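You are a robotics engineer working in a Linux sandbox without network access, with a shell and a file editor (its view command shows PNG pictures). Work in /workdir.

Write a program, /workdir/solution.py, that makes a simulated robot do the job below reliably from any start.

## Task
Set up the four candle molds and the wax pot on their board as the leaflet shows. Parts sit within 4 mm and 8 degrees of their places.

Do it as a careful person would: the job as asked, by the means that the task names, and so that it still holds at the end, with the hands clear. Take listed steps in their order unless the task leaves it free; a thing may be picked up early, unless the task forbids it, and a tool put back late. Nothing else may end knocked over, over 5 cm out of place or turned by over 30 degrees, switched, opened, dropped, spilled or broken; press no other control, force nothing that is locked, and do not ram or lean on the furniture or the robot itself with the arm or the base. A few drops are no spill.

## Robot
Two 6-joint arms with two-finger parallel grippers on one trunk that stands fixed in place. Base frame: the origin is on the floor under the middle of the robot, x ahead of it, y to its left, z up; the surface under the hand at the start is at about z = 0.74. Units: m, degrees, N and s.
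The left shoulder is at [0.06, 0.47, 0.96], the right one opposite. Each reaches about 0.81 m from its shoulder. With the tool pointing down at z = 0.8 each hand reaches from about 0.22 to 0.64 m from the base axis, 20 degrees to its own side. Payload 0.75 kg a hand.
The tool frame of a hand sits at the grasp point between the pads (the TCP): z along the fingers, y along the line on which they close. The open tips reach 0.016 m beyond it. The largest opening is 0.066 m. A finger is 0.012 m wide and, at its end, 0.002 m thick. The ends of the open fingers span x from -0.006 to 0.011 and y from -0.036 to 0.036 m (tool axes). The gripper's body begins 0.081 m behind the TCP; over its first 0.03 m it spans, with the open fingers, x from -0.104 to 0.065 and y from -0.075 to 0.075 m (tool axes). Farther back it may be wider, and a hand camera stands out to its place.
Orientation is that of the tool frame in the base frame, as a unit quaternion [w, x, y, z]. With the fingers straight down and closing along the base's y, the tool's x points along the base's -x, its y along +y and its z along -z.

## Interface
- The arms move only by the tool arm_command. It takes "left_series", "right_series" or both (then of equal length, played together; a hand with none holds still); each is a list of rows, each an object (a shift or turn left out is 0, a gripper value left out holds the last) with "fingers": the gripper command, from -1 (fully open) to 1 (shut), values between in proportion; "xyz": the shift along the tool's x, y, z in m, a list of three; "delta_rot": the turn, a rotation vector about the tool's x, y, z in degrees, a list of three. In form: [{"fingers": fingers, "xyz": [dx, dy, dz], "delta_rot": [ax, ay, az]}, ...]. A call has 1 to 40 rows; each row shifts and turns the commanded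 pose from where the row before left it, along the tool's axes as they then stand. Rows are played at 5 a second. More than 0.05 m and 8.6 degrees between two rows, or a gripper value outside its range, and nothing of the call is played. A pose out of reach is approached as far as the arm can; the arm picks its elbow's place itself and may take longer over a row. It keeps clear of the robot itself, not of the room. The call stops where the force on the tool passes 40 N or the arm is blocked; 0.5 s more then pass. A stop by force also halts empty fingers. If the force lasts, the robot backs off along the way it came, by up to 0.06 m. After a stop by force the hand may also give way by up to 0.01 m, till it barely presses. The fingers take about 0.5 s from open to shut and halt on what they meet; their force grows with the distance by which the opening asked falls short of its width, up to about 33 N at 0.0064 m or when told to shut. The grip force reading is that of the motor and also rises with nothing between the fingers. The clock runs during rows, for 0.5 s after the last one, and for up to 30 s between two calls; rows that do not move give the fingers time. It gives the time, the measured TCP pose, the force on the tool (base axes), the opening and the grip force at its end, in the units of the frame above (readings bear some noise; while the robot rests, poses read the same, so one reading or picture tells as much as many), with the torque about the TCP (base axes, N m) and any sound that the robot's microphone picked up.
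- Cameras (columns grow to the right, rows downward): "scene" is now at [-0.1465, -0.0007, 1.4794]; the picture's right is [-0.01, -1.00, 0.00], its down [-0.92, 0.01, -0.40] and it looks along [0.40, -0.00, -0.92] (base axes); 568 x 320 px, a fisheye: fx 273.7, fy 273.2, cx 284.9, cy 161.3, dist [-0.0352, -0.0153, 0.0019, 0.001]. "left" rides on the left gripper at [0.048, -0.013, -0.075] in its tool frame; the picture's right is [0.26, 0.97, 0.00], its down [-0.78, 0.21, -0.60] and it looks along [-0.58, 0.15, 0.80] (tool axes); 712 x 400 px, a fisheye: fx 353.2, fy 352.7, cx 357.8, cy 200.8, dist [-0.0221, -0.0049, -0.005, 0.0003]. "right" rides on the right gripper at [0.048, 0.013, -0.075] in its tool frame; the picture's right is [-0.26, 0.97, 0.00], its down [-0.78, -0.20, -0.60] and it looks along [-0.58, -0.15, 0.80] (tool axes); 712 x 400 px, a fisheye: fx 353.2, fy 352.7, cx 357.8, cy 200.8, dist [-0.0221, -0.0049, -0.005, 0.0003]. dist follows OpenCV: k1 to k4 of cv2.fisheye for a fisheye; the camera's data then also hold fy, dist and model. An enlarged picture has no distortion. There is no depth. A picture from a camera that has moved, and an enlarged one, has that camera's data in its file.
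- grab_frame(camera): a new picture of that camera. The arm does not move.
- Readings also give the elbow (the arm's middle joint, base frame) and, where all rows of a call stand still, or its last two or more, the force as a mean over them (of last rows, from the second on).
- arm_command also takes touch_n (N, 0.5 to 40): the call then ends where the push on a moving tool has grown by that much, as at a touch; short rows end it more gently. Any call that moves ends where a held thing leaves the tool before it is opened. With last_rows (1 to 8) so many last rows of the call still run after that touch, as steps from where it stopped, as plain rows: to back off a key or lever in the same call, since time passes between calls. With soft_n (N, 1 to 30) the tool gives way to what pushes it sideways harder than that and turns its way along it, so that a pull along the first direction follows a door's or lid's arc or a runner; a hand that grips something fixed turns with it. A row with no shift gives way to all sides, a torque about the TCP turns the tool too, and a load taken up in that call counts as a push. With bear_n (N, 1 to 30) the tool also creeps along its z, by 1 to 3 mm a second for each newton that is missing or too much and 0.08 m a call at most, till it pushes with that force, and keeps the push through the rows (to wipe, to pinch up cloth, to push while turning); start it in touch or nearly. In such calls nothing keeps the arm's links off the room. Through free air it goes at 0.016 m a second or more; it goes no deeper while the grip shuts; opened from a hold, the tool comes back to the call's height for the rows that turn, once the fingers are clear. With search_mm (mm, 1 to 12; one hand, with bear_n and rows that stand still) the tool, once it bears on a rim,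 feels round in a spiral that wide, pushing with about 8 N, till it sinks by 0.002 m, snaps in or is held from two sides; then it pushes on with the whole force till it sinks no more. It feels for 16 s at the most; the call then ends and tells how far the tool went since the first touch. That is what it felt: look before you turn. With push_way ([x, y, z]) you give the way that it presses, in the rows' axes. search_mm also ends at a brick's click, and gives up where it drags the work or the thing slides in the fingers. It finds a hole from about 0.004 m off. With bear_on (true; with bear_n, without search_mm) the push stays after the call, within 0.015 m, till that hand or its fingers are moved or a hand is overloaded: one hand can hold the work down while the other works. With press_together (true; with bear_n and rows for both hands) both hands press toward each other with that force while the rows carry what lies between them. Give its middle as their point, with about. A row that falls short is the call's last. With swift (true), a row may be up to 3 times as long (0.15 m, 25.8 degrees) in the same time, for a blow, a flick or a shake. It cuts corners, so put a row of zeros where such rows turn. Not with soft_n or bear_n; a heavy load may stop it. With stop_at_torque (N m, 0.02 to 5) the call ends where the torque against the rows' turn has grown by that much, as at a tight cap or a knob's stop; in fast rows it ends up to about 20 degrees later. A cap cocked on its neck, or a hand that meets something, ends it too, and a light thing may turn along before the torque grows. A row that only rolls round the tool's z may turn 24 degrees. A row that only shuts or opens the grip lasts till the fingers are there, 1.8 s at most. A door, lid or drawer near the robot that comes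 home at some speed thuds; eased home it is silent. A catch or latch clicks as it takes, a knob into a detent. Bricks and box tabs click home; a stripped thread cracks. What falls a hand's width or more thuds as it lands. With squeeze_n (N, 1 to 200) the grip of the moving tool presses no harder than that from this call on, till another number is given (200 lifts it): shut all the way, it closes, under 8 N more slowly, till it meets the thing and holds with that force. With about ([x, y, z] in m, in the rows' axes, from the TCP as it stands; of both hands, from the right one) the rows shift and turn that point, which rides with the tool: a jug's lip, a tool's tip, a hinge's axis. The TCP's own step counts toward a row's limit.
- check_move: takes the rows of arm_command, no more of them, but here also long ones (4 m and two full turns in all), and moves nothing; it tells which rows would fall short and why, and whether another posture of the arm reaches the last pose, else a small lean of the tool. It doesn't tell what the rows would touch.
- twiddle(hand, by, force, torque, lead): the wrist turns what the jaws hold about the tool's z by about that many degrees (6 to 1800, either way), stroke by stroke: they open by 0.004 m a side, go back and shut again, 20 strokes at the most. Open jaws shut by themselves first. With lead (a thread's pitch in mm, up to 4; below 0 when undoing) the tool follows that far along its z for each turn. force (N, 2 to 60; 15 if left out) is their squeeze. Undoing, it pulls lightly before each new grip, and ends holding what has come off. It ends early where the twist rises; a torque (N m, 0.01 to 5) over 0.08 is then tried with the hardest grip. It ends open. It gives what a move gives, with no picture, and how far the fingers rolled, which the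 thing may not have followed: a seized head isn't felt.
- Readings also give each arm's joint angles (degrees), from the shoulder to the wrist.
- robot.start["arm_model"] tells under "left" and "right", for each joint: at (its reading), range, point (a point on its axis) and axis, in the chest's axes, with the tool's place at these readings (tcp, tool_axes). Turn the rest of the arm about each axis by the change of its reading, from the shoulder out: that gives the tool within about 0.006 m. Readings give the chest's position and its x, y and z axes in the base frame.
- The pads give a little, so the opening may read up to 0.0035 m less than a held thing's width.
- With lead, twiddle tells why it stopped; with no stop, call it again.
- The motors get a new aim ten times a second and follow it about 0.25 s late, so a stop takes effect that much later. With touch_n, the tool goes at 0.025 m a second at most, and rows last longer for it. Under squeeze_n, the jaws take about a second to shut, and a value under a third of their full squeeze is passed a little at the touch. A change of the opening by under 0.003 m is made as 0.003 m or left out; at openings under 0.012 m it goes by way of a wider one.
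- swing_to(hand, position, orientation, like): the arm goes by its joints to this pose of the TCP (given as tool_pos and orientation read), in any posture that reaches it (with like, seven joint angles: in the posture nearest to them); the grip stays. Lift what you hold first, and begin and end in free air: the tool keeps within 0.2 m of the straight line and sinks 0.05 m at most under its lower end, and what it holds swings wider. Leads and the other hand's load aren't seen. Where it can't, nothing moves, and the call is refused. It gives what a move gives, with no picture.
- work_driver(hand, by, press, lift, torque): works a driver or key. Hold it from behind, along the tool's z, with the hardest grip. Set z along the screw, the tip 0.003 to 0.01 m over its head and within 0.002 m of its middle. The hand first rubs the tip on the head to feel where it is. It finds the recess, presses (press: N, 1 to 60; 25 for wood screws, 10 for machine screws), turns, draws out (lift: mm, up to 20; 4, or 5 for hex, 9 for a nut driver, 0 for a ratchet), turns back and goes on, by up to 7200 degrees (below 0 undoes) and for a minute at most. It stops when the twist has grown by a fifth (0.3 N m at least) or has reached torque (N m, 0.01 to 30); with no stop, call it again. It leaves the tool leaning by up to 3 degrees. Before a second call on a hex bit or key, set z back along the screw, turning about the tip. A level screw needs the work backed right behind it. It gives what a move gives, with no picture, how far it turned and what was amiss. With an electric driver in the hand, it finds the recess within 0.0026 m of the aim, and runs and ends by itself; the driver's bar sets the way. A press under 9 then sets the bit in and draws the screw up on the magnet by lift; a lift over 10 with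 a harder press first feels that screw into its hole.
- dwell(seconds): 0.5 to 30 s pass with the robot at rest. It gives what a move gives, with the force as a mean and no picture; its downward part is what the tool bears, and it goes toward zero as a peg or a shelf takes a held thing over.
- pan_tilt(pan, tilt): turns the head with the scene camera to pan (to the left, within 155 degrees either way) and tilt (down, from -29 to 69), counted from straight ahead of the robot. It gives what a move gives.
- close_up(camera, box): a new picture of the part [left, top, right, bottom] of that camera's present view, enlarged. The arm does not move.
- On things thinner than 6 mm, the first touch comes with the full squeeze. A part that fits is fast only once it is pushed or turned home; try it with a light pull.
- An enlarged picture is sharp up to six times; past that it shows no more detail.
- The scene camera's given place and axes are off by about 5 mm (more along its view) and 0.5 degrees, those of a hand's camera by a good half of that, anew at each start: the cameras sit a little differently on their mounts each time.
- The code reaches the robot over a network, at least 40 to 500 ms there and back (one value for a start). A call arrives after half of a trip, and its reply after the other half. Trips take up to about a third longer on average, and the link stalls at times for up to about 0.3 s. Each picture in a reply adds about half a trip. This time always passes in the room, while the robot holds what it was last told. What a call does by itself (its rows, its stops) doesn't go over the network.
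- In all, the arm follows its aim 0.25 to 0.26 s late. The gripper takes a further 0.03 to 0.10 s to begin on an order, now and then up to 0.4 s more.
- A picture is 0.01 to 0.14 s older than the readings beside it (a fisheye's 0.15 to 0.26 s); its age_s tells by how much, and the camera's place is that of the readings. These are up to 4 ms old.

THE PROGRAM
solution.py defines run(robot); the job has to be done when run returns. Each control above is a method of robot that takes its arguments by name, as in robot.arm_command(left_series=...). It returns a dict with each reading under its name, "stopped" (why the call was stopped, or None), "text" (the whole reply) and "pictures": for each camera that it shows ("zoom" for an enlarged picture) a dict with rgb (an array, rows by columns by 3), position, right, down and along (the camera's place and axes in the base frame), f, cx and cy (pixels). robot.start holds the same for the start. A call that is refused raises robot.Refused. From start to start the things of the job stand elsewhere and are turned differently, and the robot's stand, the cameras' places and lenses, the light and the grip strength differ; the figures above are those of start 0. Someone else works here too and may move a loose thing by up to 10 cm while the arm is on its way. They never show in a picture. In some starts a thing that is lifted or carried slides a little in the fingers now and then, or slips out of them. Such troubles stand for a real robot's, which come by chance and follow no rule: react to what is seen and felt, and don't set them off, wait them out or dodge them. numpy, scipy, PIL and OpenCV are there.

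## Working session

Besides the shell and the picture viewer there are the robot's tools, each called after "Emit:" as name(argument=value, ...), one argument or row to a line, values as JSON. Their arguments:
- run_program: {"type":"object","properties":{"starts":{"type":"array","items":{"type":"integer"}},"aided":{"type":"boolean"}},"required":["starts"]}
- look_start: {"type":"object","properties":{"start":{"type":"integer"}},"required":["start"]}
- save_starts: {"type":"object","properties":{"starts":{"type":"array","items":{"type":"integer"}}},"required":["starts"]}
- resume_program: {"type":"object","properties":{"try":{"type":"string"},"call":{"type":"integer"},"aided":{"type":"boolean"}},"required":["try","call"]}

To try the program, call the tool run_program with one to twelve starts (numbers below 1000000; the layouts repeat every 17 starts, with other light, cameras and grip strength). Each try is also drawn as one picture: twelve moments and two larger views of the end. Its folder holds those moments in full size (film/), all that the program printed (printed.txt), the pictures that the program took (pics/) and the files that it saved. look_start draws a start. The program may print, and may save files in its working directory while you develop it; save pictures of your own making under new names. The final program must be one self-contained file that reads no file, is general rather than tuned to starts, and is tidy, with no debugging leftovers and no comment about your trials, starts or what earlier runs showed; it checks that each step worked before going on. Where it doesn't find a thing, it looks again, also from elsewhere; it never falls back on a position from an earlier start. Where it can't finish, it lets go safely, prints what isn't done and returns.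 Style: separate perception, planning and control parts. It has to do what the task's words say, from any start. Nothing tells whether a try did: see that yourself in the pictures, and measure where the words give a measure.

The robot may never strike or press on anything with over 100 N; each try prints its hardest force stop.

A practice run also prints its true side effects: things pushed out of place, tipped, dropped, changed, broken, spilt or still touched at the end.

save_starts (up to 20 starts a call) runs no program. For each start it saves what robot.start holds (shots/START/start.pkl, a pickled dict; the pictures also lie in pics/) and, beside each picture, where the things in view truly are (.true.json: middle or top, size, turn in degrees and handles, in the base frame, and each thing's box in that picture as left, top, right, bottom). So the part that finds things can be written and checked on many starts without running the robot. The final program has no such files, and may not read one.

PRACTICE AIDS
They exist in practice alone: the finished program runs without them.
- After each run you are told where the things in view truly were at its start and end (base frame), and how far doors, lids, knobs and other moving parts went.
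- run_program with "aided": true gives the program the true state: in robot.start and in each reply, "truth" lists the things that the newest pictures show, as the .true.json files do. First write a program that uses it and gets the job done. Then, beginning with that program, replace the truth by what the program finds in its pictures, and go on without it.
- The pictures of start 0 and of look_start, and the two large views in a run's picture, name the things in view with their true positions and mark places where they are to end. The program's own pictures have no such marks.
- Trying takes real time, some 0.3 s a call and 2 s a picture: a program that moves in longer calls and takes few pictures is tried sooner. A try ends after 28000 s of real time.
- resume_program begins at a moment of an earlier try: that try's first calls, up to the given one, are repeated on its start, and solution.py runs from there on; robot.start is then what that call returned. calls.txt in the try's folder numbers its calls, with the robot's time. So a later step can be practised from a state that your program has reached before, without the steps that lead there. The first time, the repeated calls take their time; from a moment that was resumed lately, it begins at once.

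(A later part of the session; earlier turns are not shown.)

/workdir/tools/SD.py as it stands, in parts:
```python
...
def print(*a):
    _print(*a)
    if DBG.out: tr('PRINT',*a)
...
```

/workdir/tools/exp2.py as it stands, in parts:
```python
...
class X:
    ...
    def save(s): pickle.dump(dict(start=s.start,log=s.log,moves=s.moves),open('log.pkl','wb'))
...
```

```bash
cd /workdir; cat src/32_eyes.py; cat src/30_view.py
```

```text
# ======================================================================================================================
# Perception: keeping track of the scene
# ======================================================================================================================

INVENTORY = [RACK, BLOCK, POT, SEAL, COLLAR, BRIDGE] + [SHORT_PIN] * 3 + [BAR] * 3 + [MOLD] * 3
PANEL_FACE = np.array(list(itertools.product((-15, 0, 15), (0,), (80, 90)))) * MM
STRIPS = ((0.16, 0.66), (-0.28, 0.32), (-0.64, -0.14))
HEAD_TURNS = ((0, 50), (8, 60), (-8, 42))
LEAST_MERIT, SURE_MERIT = 0.44, 0.54
HANDLE_MARGIN = 8
PLAY_IN = {RACK: spread((7, 1.5, 0.4), (3, 0.5, 1)), BLOCK: spread((1.5, 1.5, 0.4), (3, 3, 1))}
PLAYS_IN_HAND = (spread((2, 0.7, 1.5), (2, 6, 2.5)), spread((8, 0.7, 14), (2, 25, 2.5)),
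                 spread((20, 0.7, 25), (2, 60, 2.5)), spread((3, 4, 4), (40, 6, 2.5)))
PLAYS_IN_SEAT = spread((2, 2, 1), (3, 3, 5)), spread((3, 3, 4), (4, 6, 5)), spread((6, 6, 10), (10, 10, 20))


class Trouble(Exception):
    """A step didn't work."""


# A picture or a pose that the arithmetic can't cope with fails a step, too.
FAILURES = (Trouble, ValueError, cv2.error)


class Scene:
    """What is known of the things on the table."""

    def __init__(self):
        self.board, self.leaflet = Thing(BOARD, np.eye(4), lost=True), Thing(LEAFLET, upright(0.76, 0, TABLE_Z))
        self.all = [self.board, self.leaflet] + [Thing(kind, np.eye(4), lost=True) for kind in INVENTORY]
        self.placed, self.footprints = {}, []

    def things(self):
        return [thing for thing in self.all
                if not thing.lost and not (isinstance(thing.base, Thing) and thing.base.lost)]

    def lost(self):
        return [thing for thing in self.all if thing.lost]

    def loose(self, kind):
        return [thing for thing in self.things() if thing.kind is kind and thing not in self.placed.values()]

    def seat(self, place):
        return self.board.pose @ place.seat

    def cloud(self, without=None):
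        return np.vstack([thing.skin() for thing in self.things() if thing is not without])


class Eyes:
    """Takes pictures and brings the scene and the arms' calibrations up to date with them.

    Once a hand's camera is calibrated, its pose is taken as it is reckoned, and what it sees is moved to match.
    """

    def __init__(self, link, scene):
        self.link, self.scene, self.head = link, scene, None
        self.lenses = {name: Lens(picture) for name, picture in link.readings["pictures"].items()}

    def view(self, name, camera, points, margin):
        lens = self.lenses[name]
        box = lens.box_round(carry(inverse(camera.pose), points), margin)
        return View(self.link.call("close_up", camera=name, box=box)["pictures"]["zoom"], camera, lens.gains)

    def hand_view(self, arm, points, margin):
        """A picture of the points from a hand's camera, and all that may hide something in it."""
        camera = Body(arm.pose @ arm.mount)
        fingers = Body(inverse(arm.mount), fingers_shape(round(arm.width(), 3)), camera)
        return self.view(arm.side, camera, points, margin), [*self.scene.things(), fingers]

    def survey(self, least_merit):
        """Looks for all lost things from the head, which turns another way if it doesn't find the board."""
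        for pan, tilt in HEAD_TURNS:
            turned = self.head is None
            if turned:
                self.link.call("pan_tilt", pan=pan, tilt=tilt)
                self.head = Body(camera_pose(self.link.call("grab_frame", camera="scene")["pictures"]["scene"]))
            views = [self.view("scene", self.head, np.array(list(itertools.product((0.24, 0.78), ys, (0.74, 0.8)))), 0)
                     for ys in STRIPS]
            if self.scene.board.lost:
                self.find_board(views, turned)
            if not self.scene.board.lost:
                if turned:
                    self.find_leaflet(views[1])
                return self.find_lost(views, least_merit)
            self.head = None
        raise Trouble("the board isn't to be seen")

    def scan(self, arm, spot, least_merit):
        """Looks for all lost things round a spot from a hand."""
        self.find_lost([self.hand_view(arm, square_round(spot, 0.15), 0)[0]], least_merit)

    def find_board(self, views, with_head):
        board = self.scene.board
        for found in search(views[1:2], BOARD, 1, []):
            board.pose = found.pose
        doubts = {board: sliding(board, 20, 5)}
        if with_head:
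            doubts[self.head] = Doubt(self.head, self.head.pose, spread((4, 4, 7), 0.5))
        sightings = [Sighting(view, board, self.scene.placed.values()) for view in views]
        fit(sightings, doubts, (4 * MM, 2 * MM, 1 * MM))
        board.lost = sightings[1].merit() < LEAST_MERIT

    def find_leaflet(self, view):
        leaflet = self.scene.leaflet
        sighting = Sighting(view, leaflet)
        leaflet.pose = sweep([sighting], leaflet.pose, spread((160, 250, 0), (0, 0, 30)), 8 * MM, 30000) @ leaflet.pose
        fit([sighting], {leaflet: sliding(leaflet, 20, 5)}, (10 * MM, 5 * MM, 3 * MM))

    def find_lost(self, views, least_merit):
        """Looks for lost things on the table."""
        scene = self.scene
        for kind in dict.fromkeys(thing.kind for thing in scene.lost()):
            lost = sorted((thing for thing in scene.lost() if thing.kind is kind), key=is_untouched)
            finds = search(views, kind, len(lost), scene.things(), lost[0].handled_at)
            for thing, (found, merit) in zip(lost, finds.items()):
                if merit > least_merit:
                    thing.base, thing.local, thing.lost = None, found.pose, False
                    thing.fell_from = found.pose if lean_of(found.pose) > 0.1 else None
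                    scene.footprints.append(thing.pose[:2, 3])
                    self.fill_holder(views, thing)

    def find_fallen(self, part, looks, least_merit):
        """Looks for a fallen part in pictures from several sides, each with what may hide something in it."""
        reconcile(looks, self.scene.things())
        merit, found = search_fallen(looks, part, self.scene.things())
        if merit > least_merit:
            part.pose, part.lost = found, False
            if part.kind is POT:
                turn_handle(looks, part)

    def fill_holder(self, views, holder):
        """Adds the long pin to its block and the panels to their rack; the narrow panels are the dark ones."""
        known = {thing.kind for thing in self.scene.all}
        if holder.kind is BLOCK and LONG_PIN not in known:
            self.scene.all.append(Thing(LONG_PIN, pose((0, 0, 4 * MM)), holder))
        if holder.kind is RACK and WIDE_PANEL not in known:
            slots = sorted((pose((0, y * MM, 4 * MM)) for y in RACK_SLOTS),
                           key=lambda slot: brightness(views, carry(holder.pose @ slot, PANEL_FACE)))
            kinds = NARROW_PANEL, NARROW_PANEL, WIDE_PANEL, WIDE_PANEL
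            self.scene.all += [Thing(kind, slot, holder) for kind, slot in zip(kinds, slots)]

    def find_mount(self, arm):
        """Measures where the hand's camera sits, from how it sees the open fingers."""
        camera, fingers = Body(arm.mount), Body(np.eye(4), finger_edges(WIDEST))
        sighting = Sighting(self.view(arm.side, camera, fingers.shape.points[::8] * (1, 0.5, 1), 200), fingers)
        doubts = {camera: Doubt(camera, camera.pose, spread(3, 0.3))}
        camera.pose = inverse(sweep([sighting], np.eye(4), spread(9, 0))) @ camera.pose
        fit([sighting], doubts, (1 * MM, 0.5 * MM, 0.3 * MM))
        if sighting.support() < 0.8:
            raise Trouble(f"the {arm.side} camera doesn't see its fingers")
        arm.mount, arm.mount_measured = camera.pose, True

    def calibrate(self, arm):
        """Learns from a look at the board, if that shows it well, how far the arm's readings are off."""
        board = self.scene.board
        view, blockers = self.hand_view(arm, carry(board.pose, board.shape.points[::20]), 200)
        camera, sighting = view.camera, Sighting(view, board, blockers)
        turn = np.clip(3 * np.linalg.norm(arm.calibration.deviations(arm.angles())[3:]) / DEG, 2.5, 9)
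        camera.pose = inverse(sweep([sighting], camera.pose, spread(0, turn), 3 * MM, 30000)) @ camera.pose
        sighting.pick_edges()
        if len(sighting.points) > 100:
            pivot = pose(carry(board.pose, sighting.points.mean(axis=0)))
            camera.pose = inverse(sweep([sighting], pivot, spread((9, 9, 12), (2, 2, 1)), 1 * MM, 30000)) @ camera.pose
            covariance = fit([sighting], {camera: Doubt(camera, camera.pose, spread(15, 4))},
                             (3 * MM, 2 * MM, 1.2 * MM, 0.7 * MM, 0.4 * MM))[camera]
            if sighting.support() > 0.7:
                to_tool = step_transfer(inverse(arm.mount))
                arm.calibration.learn(arm.angles(), camera.pose @ inverse(arm.mount), to_tool @ covariance @ to_tool.T)

    def find_base(self, view, blockers, base, spot):
        """Finds the board or a holder near its known pose, if enough of it is in the picture."""
        known, base.pose = base.pose, upright(*base.pose[:2, 3], TABLE_Z, yaw_of(base.pose))
        sighting, (shift, turn) = Sighting(view, base, blockers), (4, 0.8) if base.kind is BOARD else (10, 6)
        if len(sighting.points) < 60:
            base.pose = known
        elif sighting.find(pose(spot), *plays_on_table(shift, turn)) < 0.35:
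            base.lost = True
            raise Trouble(f"the {base.kind.name} isn't where it was")

    def find_part(self, arm, part):
        """Finds a part near its known pose, from the hand that is to take it."""
        holder = part.base if isinstance(part.base, Thing) else None
        shown = [part, holder] if holder else [part]
        view, blockers = self.hand_view(arm, np.vstack([thing.corners() for thing in shown]), 60 / len(shown) ** 2)
        if holder:
            self.find_base(view, blockers, holder, part.pose[:3, 3])
            pivot, plays = part.pose, (PLAY_IN[holder.kind], spread((9, 4, 8), 7))
        elif part.base or part.fell_from is not None:
            pivot, plays = pose(part.middle()), (spread(5, 3), spread(10, 6))
        else:
            pivot, plays = pose(part.pose[:3, 3]), plays_on_table(14, 10 if part.kind.folds else 0)
        if Sighting(view, part, blockers).find(pivot, *plays) < 0.4:
            if holder:
                part.fall()
            part.lost = not part.base
            raise Trouble(f"the {part.kind.name} isn't where it was")
        if part.kind is POT and abs(turn_handle([(view, blockers)], part, HANDLE_MARGIN)) > 10 * DEG:
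            raise Trouble("the pot's handle isn't where it was")

    def find_load(self, arm, look=None):
        """Finds how the load is held, much as it was taken unless it has plainly slid; tells whether it could."""
        view, blockers = look or self.hand_view(arm, arm.load.corners(), 50)
        load, before = arm.load, arm.load.local
        load.local = arm.first_hold
        if Sighting(view, load, blockers).find(arm.pose @ TIPS, *PLAYS_IN_HAND) < 0.35:
            load.local = before
            return False
        if has_slid(load, inverse(arm.first_hold), 3 * MM, 7 * DEG):
            arm.first_hold = load.local
        return True

    def check_load(self, arm, look=None):
        if not self.find_load(arm, look):
            raise Trouble(f"the {arm.load.kind.name} isn't in the hand as it should be")
        if has_slid(arm.load, arm.grip.tool, 12 * MM, 12 * DEG):
            raise Trouble(f"the {arm.load.kind.name} has slid far in the fingers")

    def watch(self, arm, spot, guides, free, pressed):
        """Finds the board round a spot and the parts that are in the given places on it.

        It also finds how the load is held: always if that is free, and as far as it shows if it has been pressed.
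        """
        parts = [self.scene.placed[guide] for guide in guides]
        points = np.vstack([square_round(spot, 0.06), *(part.corners() for part in (*parts, arm.load))])
        view, blockers = self.hand_view(arm, points, 25)
        if free:
            self.check_load(arm, (view, blockers))
        elif pressed:
            Sighting(view, arm.load, blockers).follow(arm.pose @ TIPS, PLAYS_IN_HAND[0])
        self.find_base(view, blockers, self.scene.board, spot)
        for part in parts:
            Sighting(view, part, blockers).follow(part.pose, spread((1.5, 1.5, 0.5), (2, 2, 3)))

    def find_seated(self, arm, part):
        """Finds a part that has been let go at its berth on the board; gives the support."""
        part.local = part.berths[self.scene.board]
        spot = part.pose[:3, 3]
        view, blockers = self.hand_view(arm, np.vstack([part.corners(), square_round(spot, 0.05)]), 25)
        self.find_base(view, blockers, self.scene.board, spot)
        support = Sighting(view, part, blockers).find(part.pose, *PLAYS_IN_SEAT)
        if part.kind is POT:
            turn_handle([(view, blockers)], part, HANDLE_MARGIN)
        return support


def is_untouched(thing):
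    return thing.handled_at is None


def has_slid(load, tool, shift, turn):
    """Whether the fingertips are more than a shift or a turn from where a pose of the tool has them on the load."""
    return np.greater(apart(tool @ TIPS, inverse(load.local) @ TIPS), (shift, turn)).any()


def square_round(spot, half):
    return spot + half * np.c_[QUADRANTS, np.zeros(4)]


def plays_on_table(shift, turn):
    """How far a thing on the table may seem to be off: first with the camera's height taken as known, then not."""
    return spread((shift, shift, 1.2), (0.3, 0.3, turn)), spread((shift + 3, shift + 3, 8), (1, 1, turn))


def brightness(views, points):
    view = max(views, key=lambda view: view.contains(carry(inverse(view.camera.pose), points)).sum())
    return np.median(sample(view.rgb, view.project(carry(inverse(view.camera.pose), points))[None]).mean(axis=2))
# ======================================================================================================================
# Perception: pictures, and fitting models to them
# ======================================================================================================================

FAINT = 3.0 ** 2
CLEARLY_BETTER = 0.12


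class View:
    """An enlarged picture, which has no distortion."""

    def __init__(self, picture, camera, gains):
        self.camera = camera
        self.rgb = cv2.GaussianBlur(picture["rgb"] * gains, (0, 0), 0.9)
        self.size = np.array(self.rgb.shape[1::-1])
        self.focal, self.centre = float(picture["f"]), np.array([picture["cx"], picture["cy"]], np.float32)
        self.masks, self.fields, self.heeded = {}, {}, np.ones(self.rgb.shape[:2], np.float32)

    def project(self, points):
        return points[..., :2] / np.maximum(points[..., 2:], 1e-4) * self.focal + self.centre
< truncated lines 288-355 >
...tches = (found[..., 0] * (yy - xx) - found[..., 1] * 2 * dx * dy) / (xx + yy + 1e-6)
            scores.append(np.clip(matches, -0.2, 0.8).mean(axis=1))
        return np.concatenate(scores)

    def edges_across(self, pixels, normals, reach, colour):
        """Offsets and weights of the strongest edges on lines of the given reach through the pixels."""
        offsets = np.arange(-reach - 2, reach + 3)
        lines = pixels[:, None] + offsets[None, :, None] * normals[:, None]
        sideways = (normals[:, ::-1] * (1, -1))[:, None]
        profile = np.mean([sample(self.rgb, lines + k * sideways) for k in (-2.5, 0, 2.5)], axis=0)
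        slope = np.linalg.norm(profile[:, 2:] - profile[:, :-2], axis=2) / 2
        before, here, after = slope[:, :-2], slope[:, 1:-1], slope[:, 2:]
        strength = np.where((here > before) & (here >= after) & (here > 1.3), here, 0)
        strength = strength * sample(self.near(colour), lines[:, 2:-2])
        exact = offsets[2:-2] + np.clip(0.5 * (before - after) / np.minimum(before - 2 * here + after, -1e-6), -1, 1)
        best = np.argsort(-strength, axis=1)[:, :5]
        strength = np.take_along_axis(strength, best, axis=1)
        return np.take_along_axis(exact, best, axis=1), strength / (strength + 4.0)


def camera_pose(picture):
    return pose(picture["position"], rotation_with([picture["right"], picture["down"], picture["along"]]))


def sample(image, pixels):
    return cv2.remap(image, pixels.astype(np.float32), None, cv2.INTER_LINEAR, borderMode=cv2.BORDER_REPLICATE)


def tint_of(rgb, greyness):
    """The colour cast of a picture, from the pixels whose weakest channel has at least that share of the strongest."""
    pixels = rgb[::4, ::4].reshape(-1, 3).astype(np.float32)
    low, high = pixels.min(axis=1), pixels.max(axis=1)
    grey = pixels[(low > np.maximum(greyness * high, 40)) & (high < 250)]
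    return np.median(grey / grey.mean(axis=1, keepdims=True), axis=0) if len(grey) > 200 else np.ones(3, np.float32)


class Lens:
    """The fisheye of one camera, and the gains that even out its colours, from a wide and mostly grey picture."""

    def __init__(self, picture):
        self.matrix = np.array([[picture["f"], 0, picture["cx"]], [0, picture["fy"], picture["cy"]], [0, 0, 1]], float)
        self.distortion, self.size = np.array(picture["dist"], float), np.array(picture["rgb"].shape[1::-1])
        gain = np.clip(110 / np.percentile(picture["rgb"] + 1.0, 75), 1, 4)
        self.gains = (gain / tint_of(gain * picture["rgb"], 0)).astype(np.float32)

    def project(self, points):
        flat = points[:, :2] / np.maximum(points[:, 2:], 0.01)
        return cv2.fisheye.distortPoints(flat[None], self.matrix, self.distortion)[0]

    def contains(self, points):
        pixels = self.project(points)
        return ((pixels > 5) & (pixels < self.size - 5)).all(axis=1)

    def box_round(self, points, margin):
        """A square within the picture round points in the camera's frame, with a margin in pixels."""
        pixels = np.clip(self.project(points), 0, self.size)
        side = int(np.clip(np.ptp(pixels, axis=0).max() + 2 * margin, self.size[0] / 5, self.size[1]))
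        left, top = np.clip((pixels.min(axis=0) + pixels.max(axis=0) - side) / 2, 0, self.size - side).astype(int)
        return [int(left), int(top), int(left) + side, int(top) + side]


class Body:
    """A camera or a thing. If it has a base, it keeps its local pose on that as the base moves."""

    def __init__(self, local, shape=None, base=None):
        self.local, self.shape, self.base = local, shape, base

    @property
    def pose(self):
        return self.base.pose @ self.local if self.base else self.local

    @pose.setter
    def pose(self, where):
        self.local = inverse(self.base.pose) @ where if self.base else where

    def put_on(self, base):
        where, self.base = self.pose, base
        self.pose = where


class Doubt:
    """How far a body may be from its present pose: standard deviations along and about the axes of a pivot."""

    def __init__(self, body, pivot, deviations):
        self.hinge, self.pivot, self.deviations = inverse(body.pose) @ pivot, pivot, deviations

    def rows(self, body):
        """Weighted equations that draw the body back to where it was."""
        return (step_transfer(self.hinge) / self.deviations[:, None],
                step_between(body.pose @ self.hinge, self.pivot) / self.deviations)


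def sliding(thing, shift, turn, tilt=0.05):
    """The doubt about a thing that may have slid by millimetres, and turned or tilted by degrees, where it stands."""
    return Doubt(thing, pose(thing.pose[:3, 3]), spread((shift, shift, 0.2), (tilt, tilt, turn)))


class Sighting:
    """The edges of one thing in one picture."""

    def __init__(self, view, thing, blockers=()):
        self.view, self.camera, self.thing, self.blockers = view, view.camera, thing, blockers
        self.pick_edges()

    def relative(self):
        return inverse(self.camera.pose) @ self.thing.pose

    def pick_edges(self, most=420):
        """Takes the model's edge points that should be visible, spread evenly over their length in the picture."""
        relative = self.relative()
        points, tangents = self.thing.shape.edges(inverse(relative)[:3, 3])
        seen = carry(relative, points)
        lengths = np.linalg.norm(np.cross(seen, tangents @ relative[:3, :3].T), axis=1) / (seen ** 2).sum(axis=1)
        keep = np.flatnonzero(self.view.contains(seen))
        for other in self.blockers:
            if other is not self.thing and len(keep):
                into_other = inverse(other.pose)
                there = carry(into_other @ self.thing.pose, points[keep])
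                keep = keep[~other.shape.hides(carry(into_other, self.camera.pose[:3, 3]), there, 0.6 * MM)]
        self.in_sight = lengths[keep].sum() / (lengths.sum() + 1e-9)
        if len(keep):
            spacing = max(np.percentile(lengths[keep], 70), lengths[keep].sum() / most)
            keep = keep[np.diff(np.cumsum(lengths[keep]) // spacing, prepend=-1) > 0]
        self.points, self.tangents = points[keep], tangents[keep]

    def scale(self):
        """Pixels to the metre at the thing."""
        return self.view.focal / np.median(carry(self.relative(), self.points)[:, 2])

    def find(self, pivot, *plays):
        """Moves the thing, within its play along and about the pivot's axes, to where it is seen; gives the support.

        Each further play is a wider one, which counts only if it explains the picture clearly better.
        """
        start, best = self.thing.pose, (-1.0, None)
        for play in plays:
            if best[0] + CLEARLY_BETTER < 1:
                self.thing.pose = start
                doubt = Doubt(self.thing, pivot, play / 2.5 + spread(0.05, 0.02))
                self.pick_edges()
                self.thing.pose = sweep([self], pivot, play) @ start
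                fit([self], {self.thing: doubt})
                if (support := self.support()) > best[0] + CLEARLY_BETTER:
                    best = support, self.thing.pose
        support, self.thing.pose = best
        return support

    def follow(self, pivot, play):
        """Moves the thing within its play to where it is seen, unless too little of it shows."""
        before = self.thing.local
        if self.find(pivot, play) < 0.4:
            self.thing.local = before

    def agreement(self, poses, blur):
        return self.view.agreement(self.points, self.tangents, poses, self.thing.shape.colour, blur)

    def measure(self, reach):
        """Looks for edges within reach (in pixels) of where the model's edges fall."""
        relative = self.relative()
        seen = carry(relative, self.points)
        self.pixels = self.view.project(seen)
        self.normals = self.view.normals(seen, self.tangents @ relative[:3, :3].T)
        self.offsets, self.weights = self.view.edges_across(self.pixels, self.normals, reach, self.thing.shape.colour)

    def misfit(self, tolerance):
        """For each model point the way to its likeliest edge, in pixels, and how far that match is trusted."""
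        moved = ((self.view.project(carry(self.relative(), self.points)) - self.pixels) * self.normals).sum(axis=1)
        gaps = self.offsets - moved[:, None]
        trust = self.weights / (1 + (gaps / tolerance) ** 2) ** 2
        best = trust.argmax(axis=1)[:, None]
        return np.take_along_axis(gaps, best, axis=1)[:, 0], np.take_along_axis(trust, best, axis=1)[:, 0]

    def slopes(self):
        """How the edges move, in pixels, with a step of the camera and with a step of the thing."""
        relative = self.relative()
        seen = carry(relative, self.points)
        pull = np.c_[self.normals, -(self.normals * seen[:, :2]).sum(axis=1) / seen[:, 2]] * self.view.focal
        pull /= seen[:, 2:]
        local = pull @ relative[:3, :3]
        return -np.c_[pull, np.cross(seen, pull)], np.c_[local, np.cross(self.points, local)]

    def share_on_edges(self):
        if len(self.points) < 12:
            return 0.0
        self.measure(4)
        limit = max(1.2, 0.3 * MM * self.scale())
        return float(((np.abs(self.offsets) < limit) & (self.weights > 0.3)).any(axis=1).mean())

    def support(self):
        """The share of the model's visible edge points that lie on an edge of the picture."""
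        self.pick_edges()
        return self.share_on_edges()

    def traces(self, reach):
        """Place and direction of the edges in the picture, so scaled that 15 degrees count as much as the reach."""
        relative = self.relative()
        seen = carry(relative, self.points)
        x, y = self.view.normals(seen, self.tangents @ relative[:3, :3].T).T
        return np.c_[self.view.project(seen), 2 * reach * (x * x - y * y), 4 * reach * x * y]

    def merit(self, expected=False):
        """How surely the thing is there, from 0 to 1, going by the edges that no known thing would explain as well.

        It counts against it if those are only a part of its edges, unless it is expected there.
        """
        self.pick_edges()
        if len(self.points) < 12:
            return 0.0
        reach, others = 3 * MM * self.scale(), [other for other in self.blockers if other is not self.thing]
        known = np.vstack([np.zeros((1, 4)), *(Sighting(self.view, other, others).traces(reach) for other in others)])
        own = KDTree(known).query(self.traces(reach))[0] > reach
        self.points, self.tangents = self.points[own], self.tangents[own]
        support, weight = self.share_on_edges(), 1 if expected else (1 + self.in_sight * own.mean()) / 2
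        return weight * (support + self.agreement(self.thing.pose[None], 1)[0]) / 2 if support else 0.0


def sweep(sightings, pivot, play, finest=0.5 * MM, tries=8000):
    """The motion of a thing, within its play along and about the pivot's axes, that best matches its sightings.

    A coarse grid of motions is tried, then ever finer ones round the best few; a small motion wins a tie.
    """
    sightings = [sighting for sighting in sightings if len(sighting.points) >= 12]
    if not sightings:
        return np.eye(4)
    at_pivot = inverse(pivot) @ sightings[0].thing.pose
    points = carry(at_pivot, sightings[0].points)
    levers = np.r_[1, 1, 1, [np.linalg.norm(np.delete(points, axis, axis=1), axis=1).mean() + MM for axis in range(3)]]
    stride = finest
    while np.prod(2 * np.round(play * levers / stride) + 1) > tries:
        stride *= 1.1
    steps = grid(play, stride / levers)
    while True:
        poses = pivot @ poses_of(steps) @ at_pivot
        scores = np.mean([sighting.agreement(poses, stride * sighting.scale()) for sighting in sightings], axis=0)
        scores -= 0.03 * ((steps / (play + 1e-9)) ** 2).sum(axis=1)
        if stride <= finest:
            return poses[scores.argmax()] @ inverse(sightings[0].thing.pose)
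        best = peaks(steps * levers / stride, scores, 1.5, 14)
        stride *= 0.6
        steps = (steps[best, None] + grid(np.minimum(play, stride / levers), stride / levers)).reshape(-1, 6)


def fit(sightings, doubts, reaches=(1 * MM, 0.6 * MM, 0.35 * MM)):
    """Moves the doubted bodies so that the models' edges meet those in the pictures; gives each one's covariance."""
    place = {body: slice(6 * i, 6 * i + 6) for i, body in enumerate(doubts)}
    for reach in reaches:
        for sighting in sightings:
            sighting.pick_edges()
        pixels = {sighting: max(1.5, reach * sighting.scale()) for sighting in sightings if len(sighting.points) >= 6}
        for sighting in pixels:
            sighting.measure(int(1.5 * pixels[sighting]) + 2)
        for tightness in (1.0, 0.8, 0.65, 0.5):
            rows, gaps = [], []
            for body, doubt in doubts.items():
                rows.append(np.zeros((6, 6 * len(doubts))))
                rows[-1][:, place[body]], gap = doubt.rows(body)
                gaps.append(gap)
            for sighting in pixels:
                gap, trust = sighting.misfit(max(1.0, tightness * pixels[sighting]))
                weight = np.sqrt(trust * min(1.0, 60 / len(gap))) / max(1.5, 0.4 * MM * sighting.scale())
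                rows.append(np.zeros((len(gap), 6 * len(doubts))))
                gaps.append(gap * weight)
                for body, slope in zip((sighting.camera, sighting.thing), sighting.slopes()):
                    if body in place:
                        rows[-1][:, place[body]] = slope * weight[:, None]
            rows = np.vstack(rows)
            covariance = np.linalg.inv(rows.T @ rows)
            step = covariance @ rows.T @ np.concatenate(gaps)
            for body in doubts:
                body.pose = nudged(body.pose, step[place[body]])
    return {body: covariance[place[body], place[body]] for body in doubts}


def step_transfer(relative):
    """Turns a small step of a frame into the step of another frame that rides on it at the relative pose."""
    back = relative[:3, :3].T
    lever = np.cross(relative[:3, 3], np.eye(3))
    return np.block([[back, back @ lever], [np.zeros((3, 3)), back]])


def grid(ranges, strides):
    """All points on a grid within the ranges on both sides of zero."""
    axes = [np.arange(-count, count + 1) * stride for count, stride in zip(np.round(ranges / strides), strides)]
    return np.stack(np.meshgrid(*axes, indexing="ij"), axis=-1).reshape(-1, len(axes))


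def poses_of(steps):
    poses = np.tile(np.eye(4), (len(steps), 1, 1))
    poses[:, :3, :3], poses[:, :3, 3] = Rotation.from_rotvec(steps[:, 3:]).as_matrix(), steps[:, :3]
    return poses


def peaks(points, scores, radius, count):
    """The indices of the points with the best scores, no two of them within the radius."""
    order, best = np.argsort(-scores)[:5000], []
    while len(order) and len(best) < count:
        best.append(order[0])
        order = order[np.linalg.norm(points[order] - points[order[0]], axis=1) > radius]
    return best
```

```bash
cd /workdir; cat src/21_models.py; sed -n 1,400p runs/049_start216/calls.txt | cut -c1-200 | awk 'NR>=150 && NR<=330' | head -5; wc -l runs/049_start216/calls.txt; ls runs/049_start216; ls runs/049_start216/pics | sed -n 1,80p | tr '\n' ' '
```

```text
# First and last hue in degrees and least saturation, after white balance on the table.
COLOURS = {"wood": (13, 56, 0.25), "green": (78, 165, 0.12), "red": (-15, 20, 0.45), "blue": (188, 240, 0.3),
           "brass": (30, 64, 0.4), "brown": (3, 40, 0.2)}

BOARD_TOP, BOARD_FLOOR = 28, 8
PILLAR_X, POCKET_XS, POT_X = -150, (-62, 6, 74), 152
RACK_SLOTS = (-63, -21, 21, 63)
FINGER_TIP = np.array([2.5, 0, 16]) * MM
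TIPS = pose(FINGER_TIP)


def board_shape():
    shape = Shape("wood", 2.5).rectangle(200, 50, BOARD_TOP).rectangle(200, 50, 2).block(200, 50, 0, BOARD_TOP - 1.2)
    shape.spacing = 1.8
    shape.rectangle(30.6, 30.6, BOARD_TOP, PILLAR_X).rectangle(29.6, 29.6, BOARD_TOP - 1, PILLAR_X)
    shape.rectangle(24.95, 24.95, BOARD_TOP - 0.3, PILLAR_X)
    for side in (-1, 1):
        shape.rectangle(5.55, 20, BOARD_TOP + 0.15, PILLAR_X + side * 38.5)
    for x in POCKET_XS:
        shape.circle(22.1, BOARD_TOP, x)
    return shape.circle(28.4, BOARD_TOP, POT_X)


def rack_shape():
    shape, ends = Shape("wood", 2.0), [-99] + [y + side * 2.5 for y in RACK_SLOTS for side in (-1, 1)] + [81]
    for low, high in zip(ends[::2], ends[1::2]):
        shape.rectangle(40, (high - low) / 2, 23, 0, (high + low) / 2)
    return shape.rectangle(40, 90, 0, 0, -9).uprights(40, 90, 0, 23, 0, -9).block(40, 90, 0, 22.5, 0, -9)


def leaflet_shape():
    sheet = [(0, -211, 0), (0, 211, 0), (150, 211, 260), (150, -211, 260)]
    return Shape(None, 6).loop(sheet).solid(sheet + [(150, -211, 0), (150, 211, 0)])


def with_funnel(shape, top):
    return shape.rectangle(5.3, 5.3, top).rectangle(2.5, 2.5, top - 2.8)


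def seal_shape():
    return with_funnel(Shape("red", 1.2).box(24.6, 24.6, 0, 15).rectangle(23.6, 23.6, 16), 16)


def collar_shape():
    shape = Shape("green", 1.5).rectangle(34.5, 34.5, 0).rectangle(34.5, 34.5, 14).uprights(34.5, 34.5, 0, 14)
    shape.rectangle(23.5, 23.5, 14)
    for side in (-1, 1):
        shape.block(34.5, 5.5, 0, 14, 0, side * 29).block(5.5, 34.5, 0, 14, side * 29, 0)
    for i, j in QUADRANTS:
        for half_x, half_y, x, y in ((5, 2, i * 29.5, j * 10.5), (2, 5, j * 10.5, i * 29.5)):
            shape.rectangle(half_x, half_y, 23.3, x, y).uprights(half_x, half_y, 14, 23.3, x, y)
            shape.block(half_x, half_y, 14, 23.3, x, y)
    return shape


def beam_shape(colour, half):
    """The bridge or a wick bar: a beam on two low feet, with a hole for the pin."""
    shape = Shape(colour, 1.2).rectangle(half, 8, 18).uprights(half, 8, 0, 18).block(half, 8, 4, 18)
    for side in (-1, 1):
        shape.line((5 - half, side * 8, 4), (half - 5, side * 8, 4))
        shape.rectangle(2.5, 8, 0, side * (half - 2.5)).block(2.5, 8, 0, 5, side * (half - 2.5))
    return with_funnel(shape, 18)


def long_pin_shape():
    return Shape(None, 1.2).rod((0, 0, 0), (0, 0, 99), 2).cylinder(7, 99, 113).circle(5, 115)


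def short_pin_shape():
    return Shape("brass", 1.2).cylinder(17, 0, 2).rod((0, 0, 2), (0, 0, 79), 2).circle(2, 79)


def with_handle(shape):
    bends = ((27, 0, 65.4), (47.6, 0, 64.5), (47.6, 0, 35.4), (27, 0, 31.2))
    for start, end in zip(bends, bends[1:]):
        shape.rod(start, end, 2.6)
    return shape


def finger_edges(width):
    """The outline of both fingers as the hand's own camera sees them when they are wide open."""
    shape = Shape(None, 1.0)
    for side in (-1, 1):
        gap, mirror = np.array([0, width / MM / 2, 0]), np.array([1, side, 1])
        for start, end in (((7.4, 0, 16), (-2.4, 0, 16)), ((-2.4, 0, 16), (-18.1, 4.35, -28)),
                           ((7.4, 2.28, 16), (14.8, 17.7, -20))):
            shape.line((gap + start) * mirror, (gap + end) * mirror)
    return shape


@lru_cache(maxsize=None)
def fingers_shape(width):
    blade = [(x, y, 16) for x in (-2.4, 7.4) for y in (0, 2.3)]
    blade += [(x, y, -41) for x in (-23, 19.5) for y in (5.3, 26.5)]
    root = [(x, y, z) for x, z in ((-23, -41), (20, -40), (28, -46), (28, -56), (21, -76), (-28, -76), (-28, -56))
            for y in (5, 27)]
    shape = Shape()
    for side, piece in itertools.product((-1, 1), (blade, root)):
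        shape.solid((np.array(piece) + (0, width / MM / 2, 0)) * (1, side, 1))
    return shape


@lru_cache(maxsize=None)
def hand_shape(width):
    """The fingers at an opening, and with a little to spare the rail, the camera, the motor and the wrist."""
    shape = Shape()
    shape.solids += fingers_shape(width).solids
    shape.block(35, 81, -116, -72).block(21, 34, -104, -62, 50)
    return shape.block(47, 32, -154, -87, -63).block(40, 40, -239, -112)
150 366.1 s arm_command
151 368.5 s arm_command
152 370.9 s arm_command
153 372.9 s arm_command
154 373.0 s close_up
579 runs/049_start216/calls.txt
calls.txt
film
film.png
pics
printed.txt
solution.py
000_left.json 000_left.png 000_right.json 000_right.png 000_scene.json 000_scene.png 004_zoom.json 004_zoom.png 008_zoom.json 008_zoom.png 010_scene.json 010_scene.png 011_zoom.json 011_zoom.png 012_zoom.json 012_zoom.png 013_zoom.json 013_zoom.png 016_zoom.json 016_zoom.png 020_zoom.json 020_zoom.png 023_zoom.json 023_zoom.png 025_zoom.json 025_zoom.png 028_zoom.json 028_zoom.png 033_zoom.json 033_zoom.png 037_zoom.json 037_zoom.png 040_zoom.json 040_zoom.png 042_zoom.json 042_zoom.png 046_zoom.json 046_zoom.png 051_zoom.json 051_zoom.png 060_zoom.json 060_zoom.png 064_zoom.json 064_zoom.png 067_zoom.json 067_zoom.png 072_zoom.json 072_zoom.png 076_zoom.json 076_zoom.png 081_zoom.json 081_zoom.png 085_zoom.json 085_zoom.png 088_zoom.json 088_zoom.png 103_zoom.json 103_zoom.png 120_zoom.json 120_zoom.png 122_zoom.json 122_zoom.png 129_zoom.json 129_zoom.png 132_zoom.json 132_zoom.png 136_zoom.json 136_zoom.png 145_zoom.json 145_zoom.png 154_zoom.json 154_zoom.png 157_zoom.json 157_zoom.png 165_zoom.json 165_zoom.png 168_zoom.json 168_zoom.png 172_zoom.json 172_zoom.png 
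```

```bash
cd /workdir; sed -n 70,122p runs/049_start216/calls.txt | tr '\n' ';'; python3 - <<'E'
from PIL import Image
ims=[Image.open(f'runs/049_start216/pics/{n}_zoom.png') for n in ('072','085','088','103')]
w=700
out=Image.new('RGB',(2*w,2*w))
for i,im in enumerate(ims): out.paste(im.resize((w,w)),((i%2)*w,(i//2)*w))
out.save('view/a.png')
print(ims[0].size)
E
```

```text
70 201.7 s close_up;71 204.5 s arm_command;72 206.5 s arm_command;73 208.5 s arm_command;74 210.5 s arm_command;75 212.5 s arm_command;76 214.6 s arm_command;77 216.6 s arm_command;78 218.6 s arm_command;79 220.6 s arm_command;80 222.6 s arm_command;81 224.8 s arm_command;82 227.3 s arm_command;83 227.4 s close_up;84 229.6 s arm_command;85 231.6 s arm_command;86 233.6 s arm_command;87 235.7 s arm_command;88 237.7 s arm_command;89 239.7 s arm_command;90 241.7 s arm_command;91 243.8 s arm_command;92 246.0 s arm_command;93 248.4 s arm_command;94 250.6 s arm_command;95 251.6 s arm_command;96 254.4 s arm_command;97 254.6 s close_up;98 260.5 s arm_command;99 260.6 s close_up;100 263.1 s arm_command;101 265.1 s arm_command;102 266.5 s arm_command;103 267.6 s arm_command;104 270.2 s arm_command;105 270.3 s close_up;106 280.8 s arm_command;107 283.8 s arm_command;108 283.9 s close_up;109 286.6 s arm_command;110 288.6 s arm_command;111 288.7 s close_up;112 290.8 s arm_command;113 292.2 s arm_command;114 293.6 s arm_command;115 295.1 s arm_command;116 296.5 s arm_command;117 298.0 s arm_command;118 299.6 s arm_command;119 301.2 s arm_command;120 301.4 s close_up;121 303.1 s arm_command;122 304.5 s arm_command;(712, 712)
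```

View /workdir/view/a.png

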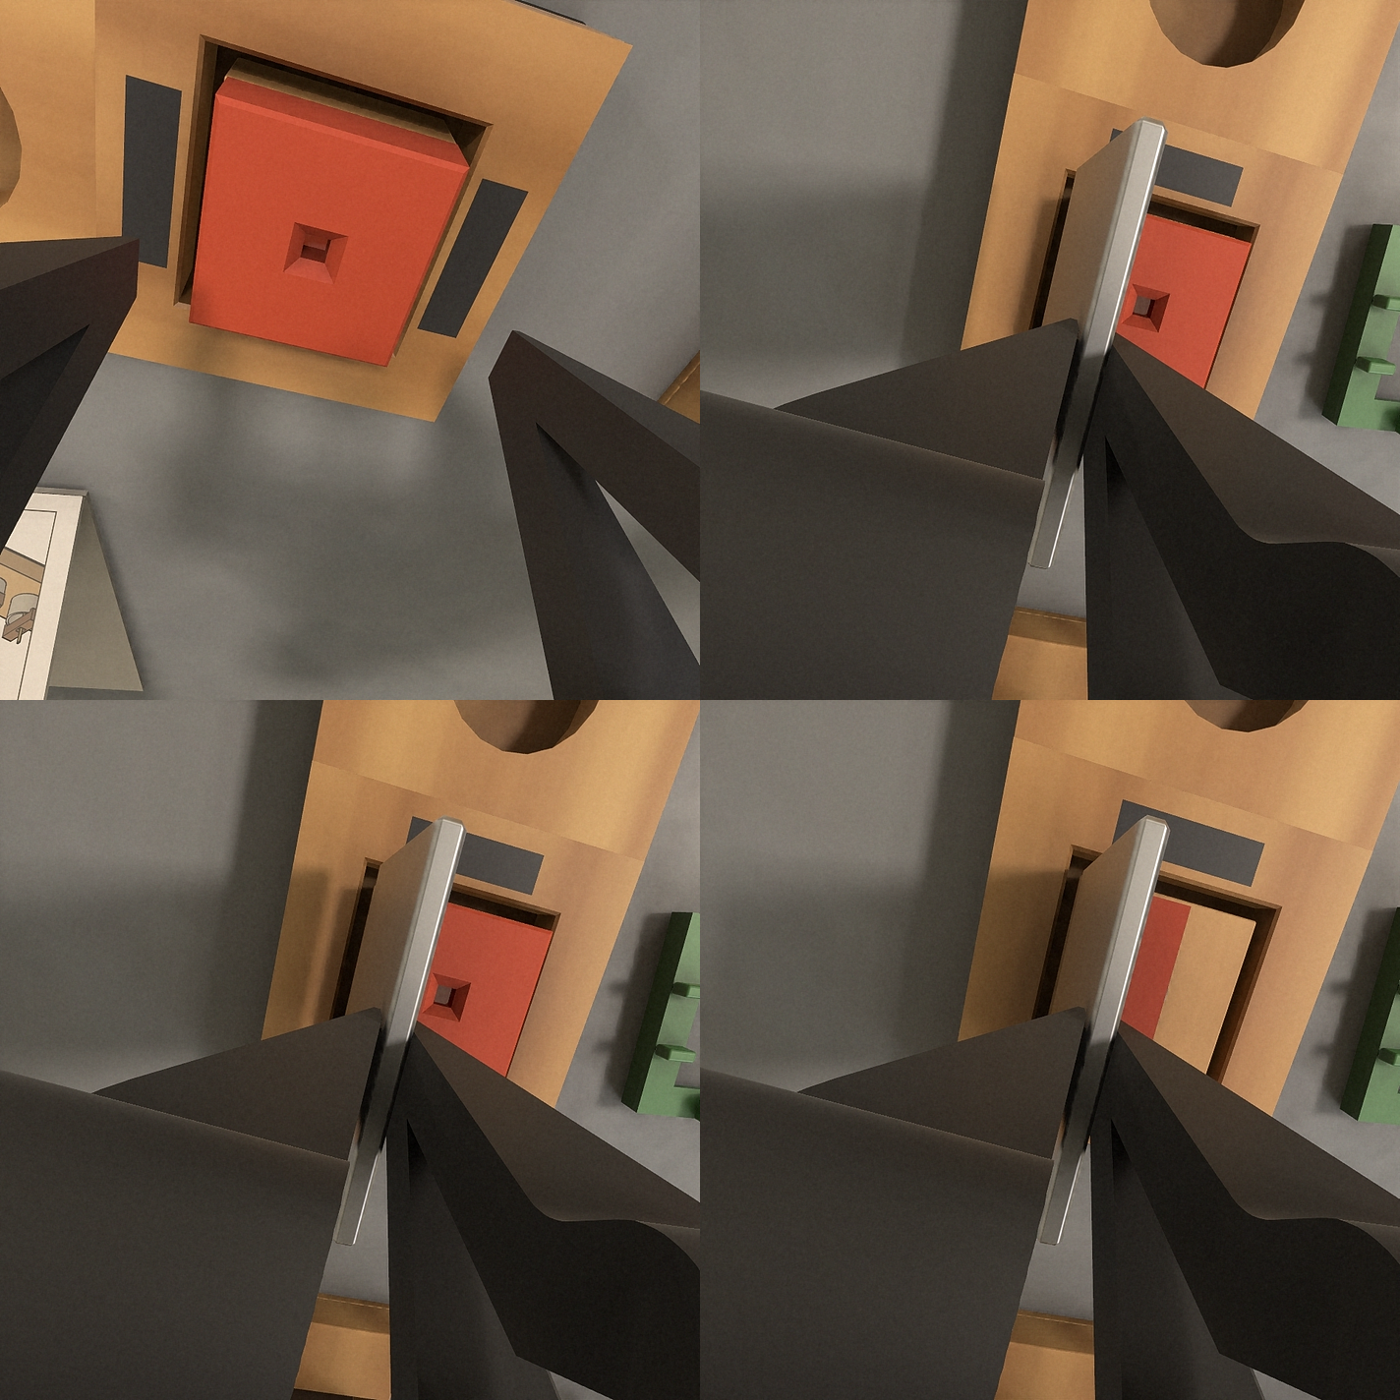

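```bash
cd /workdir; cat src/60_control.py; grep -n "def guides_offset" -A12 src/50_plan.py
```

```text
# ======================================================================================================================
# Control
# ======================================================================================================================


class Link:
    """The robot, with its newest readings."""

    def __init__(self, robot):
        self.robot, self.readings = robot, dict(robot.start)

    def call(self, name, **arguments):
        try:
            reply = getattr(self.robot, name)(**arguments)
        except self.robot.Refused as refusal:
            raise Trouble(f"{name} was refused: {refusal}") from refusal
        self.readings.update(reply)
        return reply


class Arm:
    """Moves a soft arm to given joint readings by aiming past its sag and friction, and works its fingers."""
    SOFTNESS = np.array([0.13, 0.155, 0.135, 0.6, 0.5, 0.5]) * DEG      # per newton metre
    FRICTION = np.array([0.12, 0.1, 0.1, 0.13, 0.18, 0.2]) * DEG
    LOADED_FRICTION = np.array([0, 0.1, 0.085, 0.1, 0.1, 0]) * DEG      # per newton metre
    SLIGHTEST = np.array([0.015, 0.02, 0.03, 0.05, 0.05, 0.1]) * DEG

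    def __init__(self, link, side):
        self.link, self.side, self.chain = link, side, Chain(link.readings, side)
        self.mount = inverse(tool_pose(link.readings, side)) @ camera_pose(link.readings["pictures"][side])
        self.calibration, self.aim, self.trim, self.opening = Calibration(self.chain), None, np.zeros(6), WIDEST
        self.mount_measured, self.mishaps = False, []
        self.load = self.grip = self.first_hold = None

    def angles(self):
        return self.chain.solve(tool_pose(self.link.readings, self.side))

    def width(self):
        return max(0.0, self.link.readings[self.side + "_width"])

    def stretch_to(self, points):
        return np.linalg.norm(points[..., :2] - self.chain.shoulder[:2], axis=-1)

    def outward_and_sideways(self):
        x, y = unit(self.pose[:2, 3] - self.chain.shoulder[:2])
        return np.array([(x, y, 0), (-y, x, 0)])

    def upward_force(self):
        return self.link.readings[self.side + "_wrist_force"][2]

    @property
    def pose(self):
        """Where the tool truly is."""
        return self.calibration.forward(self.angles())

    def skin(self):
        return carry(self.pose, hand_shape(round(max(self.width(), self.opening) + 10 * MM, 3)).skin)

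    def pose_for(self, where):
        """The tool's pose that brings its load to this one."""
        return where @ inverse(self.load.local)

    def aim_for(self, angles, heading):
        """The pose to command so that the joints come to these angles, each moving up, down or not at all."""
        torques = self.chain.weight_torques(angles)
        lead = heading * (self.FRICTION + self.LOADED_FRICTION * np.abs(torques))
        return self.chain.forward(angles - self.SOFTNESS * torques + lead + self.trim)

    def command(self, rows):
        aim, self.aim = self.aim, None
        for first in range(0, len(rows), 40):
            reply = self.link.call("arm_command", **{self.side + "_series": rows[first:first + 40]})
            if reply["stopped"]:
                raise Trouble(reply["stopped"])
            if "out of reach" in reply["text"]:
                raise Trouble(f"the {self.side} arm fell short")
        self.aim = aim

    def take_aim(self):
        """Sets the commanded pose, which no reading tells, to a known one where the arm is."""
        aim = self.aim_for(self.angles(), np.zeros(6))
        position, (x, y, z, w) = aim[:3, 3].round(3), Rotation.from_matrix(aim[:3, :3]).as_quat().round(3).tolist()
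        try:
            self.link.call("swing_to", hand=self.side, position=position.tolist(), orientation=[w, x, y, z],
                           like=self.link.readings[self.side + "_joint angles"])
            self.aim = pose(position, Rotation.from_quat([x, y, z, w]).as_matrix())
        except Trouble:
            self.aim = tool_pose(self.link.readings, self.side)

    def play(self, aims):
        """Commands the poses one after another, in steps that are rounded as the robot takes them."""
        if self.aim is None:
            self.take_aim()
        rows = []
        for aim in aims:
            for left in range(int(max(np.divide(apart(self.aim, aim), (0.049, 8.5 * DEG)))) + 1, 0, -1):
                step = step_between(self.aim, aim) / left
                shift, turn = step[:3].round(4), (step[3:] / DEG).round(2)
                rows.append({"xyz": shift.tolist(), "delta_rot": turn.tolist()})
                self.aim = nudged(self.aim, np.r_[shift, turn * DEG])
        self.command(rows)

    def eased(self, knots, pace):
        """Joint angles for the rows of a move through the knots that starts and ends gently."""
        tools = [self.chain.forward(angles) for angles in knots]
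        steps = [max(*np.divide(apart(*pair), (0.034, 7 * DEG)), 1e-6) for pair in zip(tools, tools[1:])]
        lengths = np.cumsum([0] + steps)
        times = np.linspace(0, 1, int(1.5 * lengths[-1] / pace) + 2)[1:]
        ways = times ** 2 * (3 - 2 * times) * lengths[-1]
        return np.transpose([np.interp(ways, lengths, joint) for joint in knots.T])

    def follow(self, sections, pace=1.0, free=True):
        """Moves through sections of joint angles and comes to rest, which takes a stretched arm longer.

        In free air it learns from how far each joint ends off.
        """
        path = [self.angles()]
        for section in sections:
            if len(section):
                path.extend(self.eased(np.vstack([path[-1], section]), pace))
        headings, reached = np.zeros((len(path), 6)), path[0]
        for i, angles in enumerate(path[1:], 1):
            moves = np.abs(angles - reached) > self.SLIGHTEST
            headings[i] = np.where(moves, np.sign(angles - reached), headings[i - 1])
            reached = np.where(moves, angles, reached)
        aims = [self.aim_for(angles, heading) for angles, heading in zip(path[1:], headings[1:])]
        stretched = path[-1][2] < 45 * DEG
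        self.play(aims + aims[-1:] * 2 + [self.aim_for(path[-1], np.zeros(6))] * (4 if stretched else 1))
        if free:
            short = np.clip(path[-1] - self.angles(), -0.4 * DEG, 0.4 * DEG)
            self.trim = np.clip(self.trim + 0.1 * short, -0.5 * DEG, 0.5 * DEG)

    def move(self, tool, pace=0.5, free=True):
        """Moves the tool on a straight line."""
        start = self.pose
        step = step_between(start, tool)
        shares = np.linspace(0, 1, int(np.linalg.norm(step[:3]) / 0.01) + 2)[1:]
        path = np.array([self.calibration.solve(nudged(start, step * share)) for share in shares])
        if not (np.isfinite(path).all() and (path > self.chain.low).all() and (path < self.chain.high).all()):
            raise Trouble(f"the {self.side} arm doesn't reach there")
        self.follow([path], pace, free)

    def miss(self, tool, point):
        """How far the hand is from a pose, mainly by the level distance at a point of the tool's frame."""
        now = self.pose
        return np.linalg.norm(np.r_[(carry(now, point) - carry(tool, point)) * (1, 1, 0.4), 0.02 * apart(now, tool)[1]])

    def settle(self, tool, point, tolerance, free=True):
        """Repeats the move to a pose till the hand is near enough, asking a little less each time."""
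        for attempt in range(10):
            if self.miss(tool, point) > tolerance + attempt * 0.1 * MM:
                self.move(tool, free=free)

    def set_fingers(self, opening):
        if opening != self.opening:
            self.opening = opening
            self.command([{"fingers": max(-1.0, 1 - 2 * opening / WIDEST)}])
168:    def guides_offset(self, guides):
169-        """How far the tops of the parts in the given places stand aside from where they belong, on the board."""
170-        offsets = [np.zeros(3)] * (not guides)
171-        for guide in guides:
172-            top = (0, 0, guide.kind.shape.size[2])
173-            offsets.append(carry(self.scene.placed[guide].local, top) - carry(guide.seat, top))
174-        return np.mean(offsets, axis=0) * (1, 1, 0)
175-
176-    def plan(self, part, place, setbacks):
177-        """The easiest way to bring a part to a place, or None. The more setbacks, the sooner it is gripped anew."""
178-        kind, cloud, holder = part.kind, self.scene.cloud(without=part), part.base if part.base in self.arms else None
179-        grips = kind.grips + ([holder.grip] if holder else [] if part.fell_from is None else kind.spare_grips)
180-        takes = ([Holding(holder, grips)] if holder
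```

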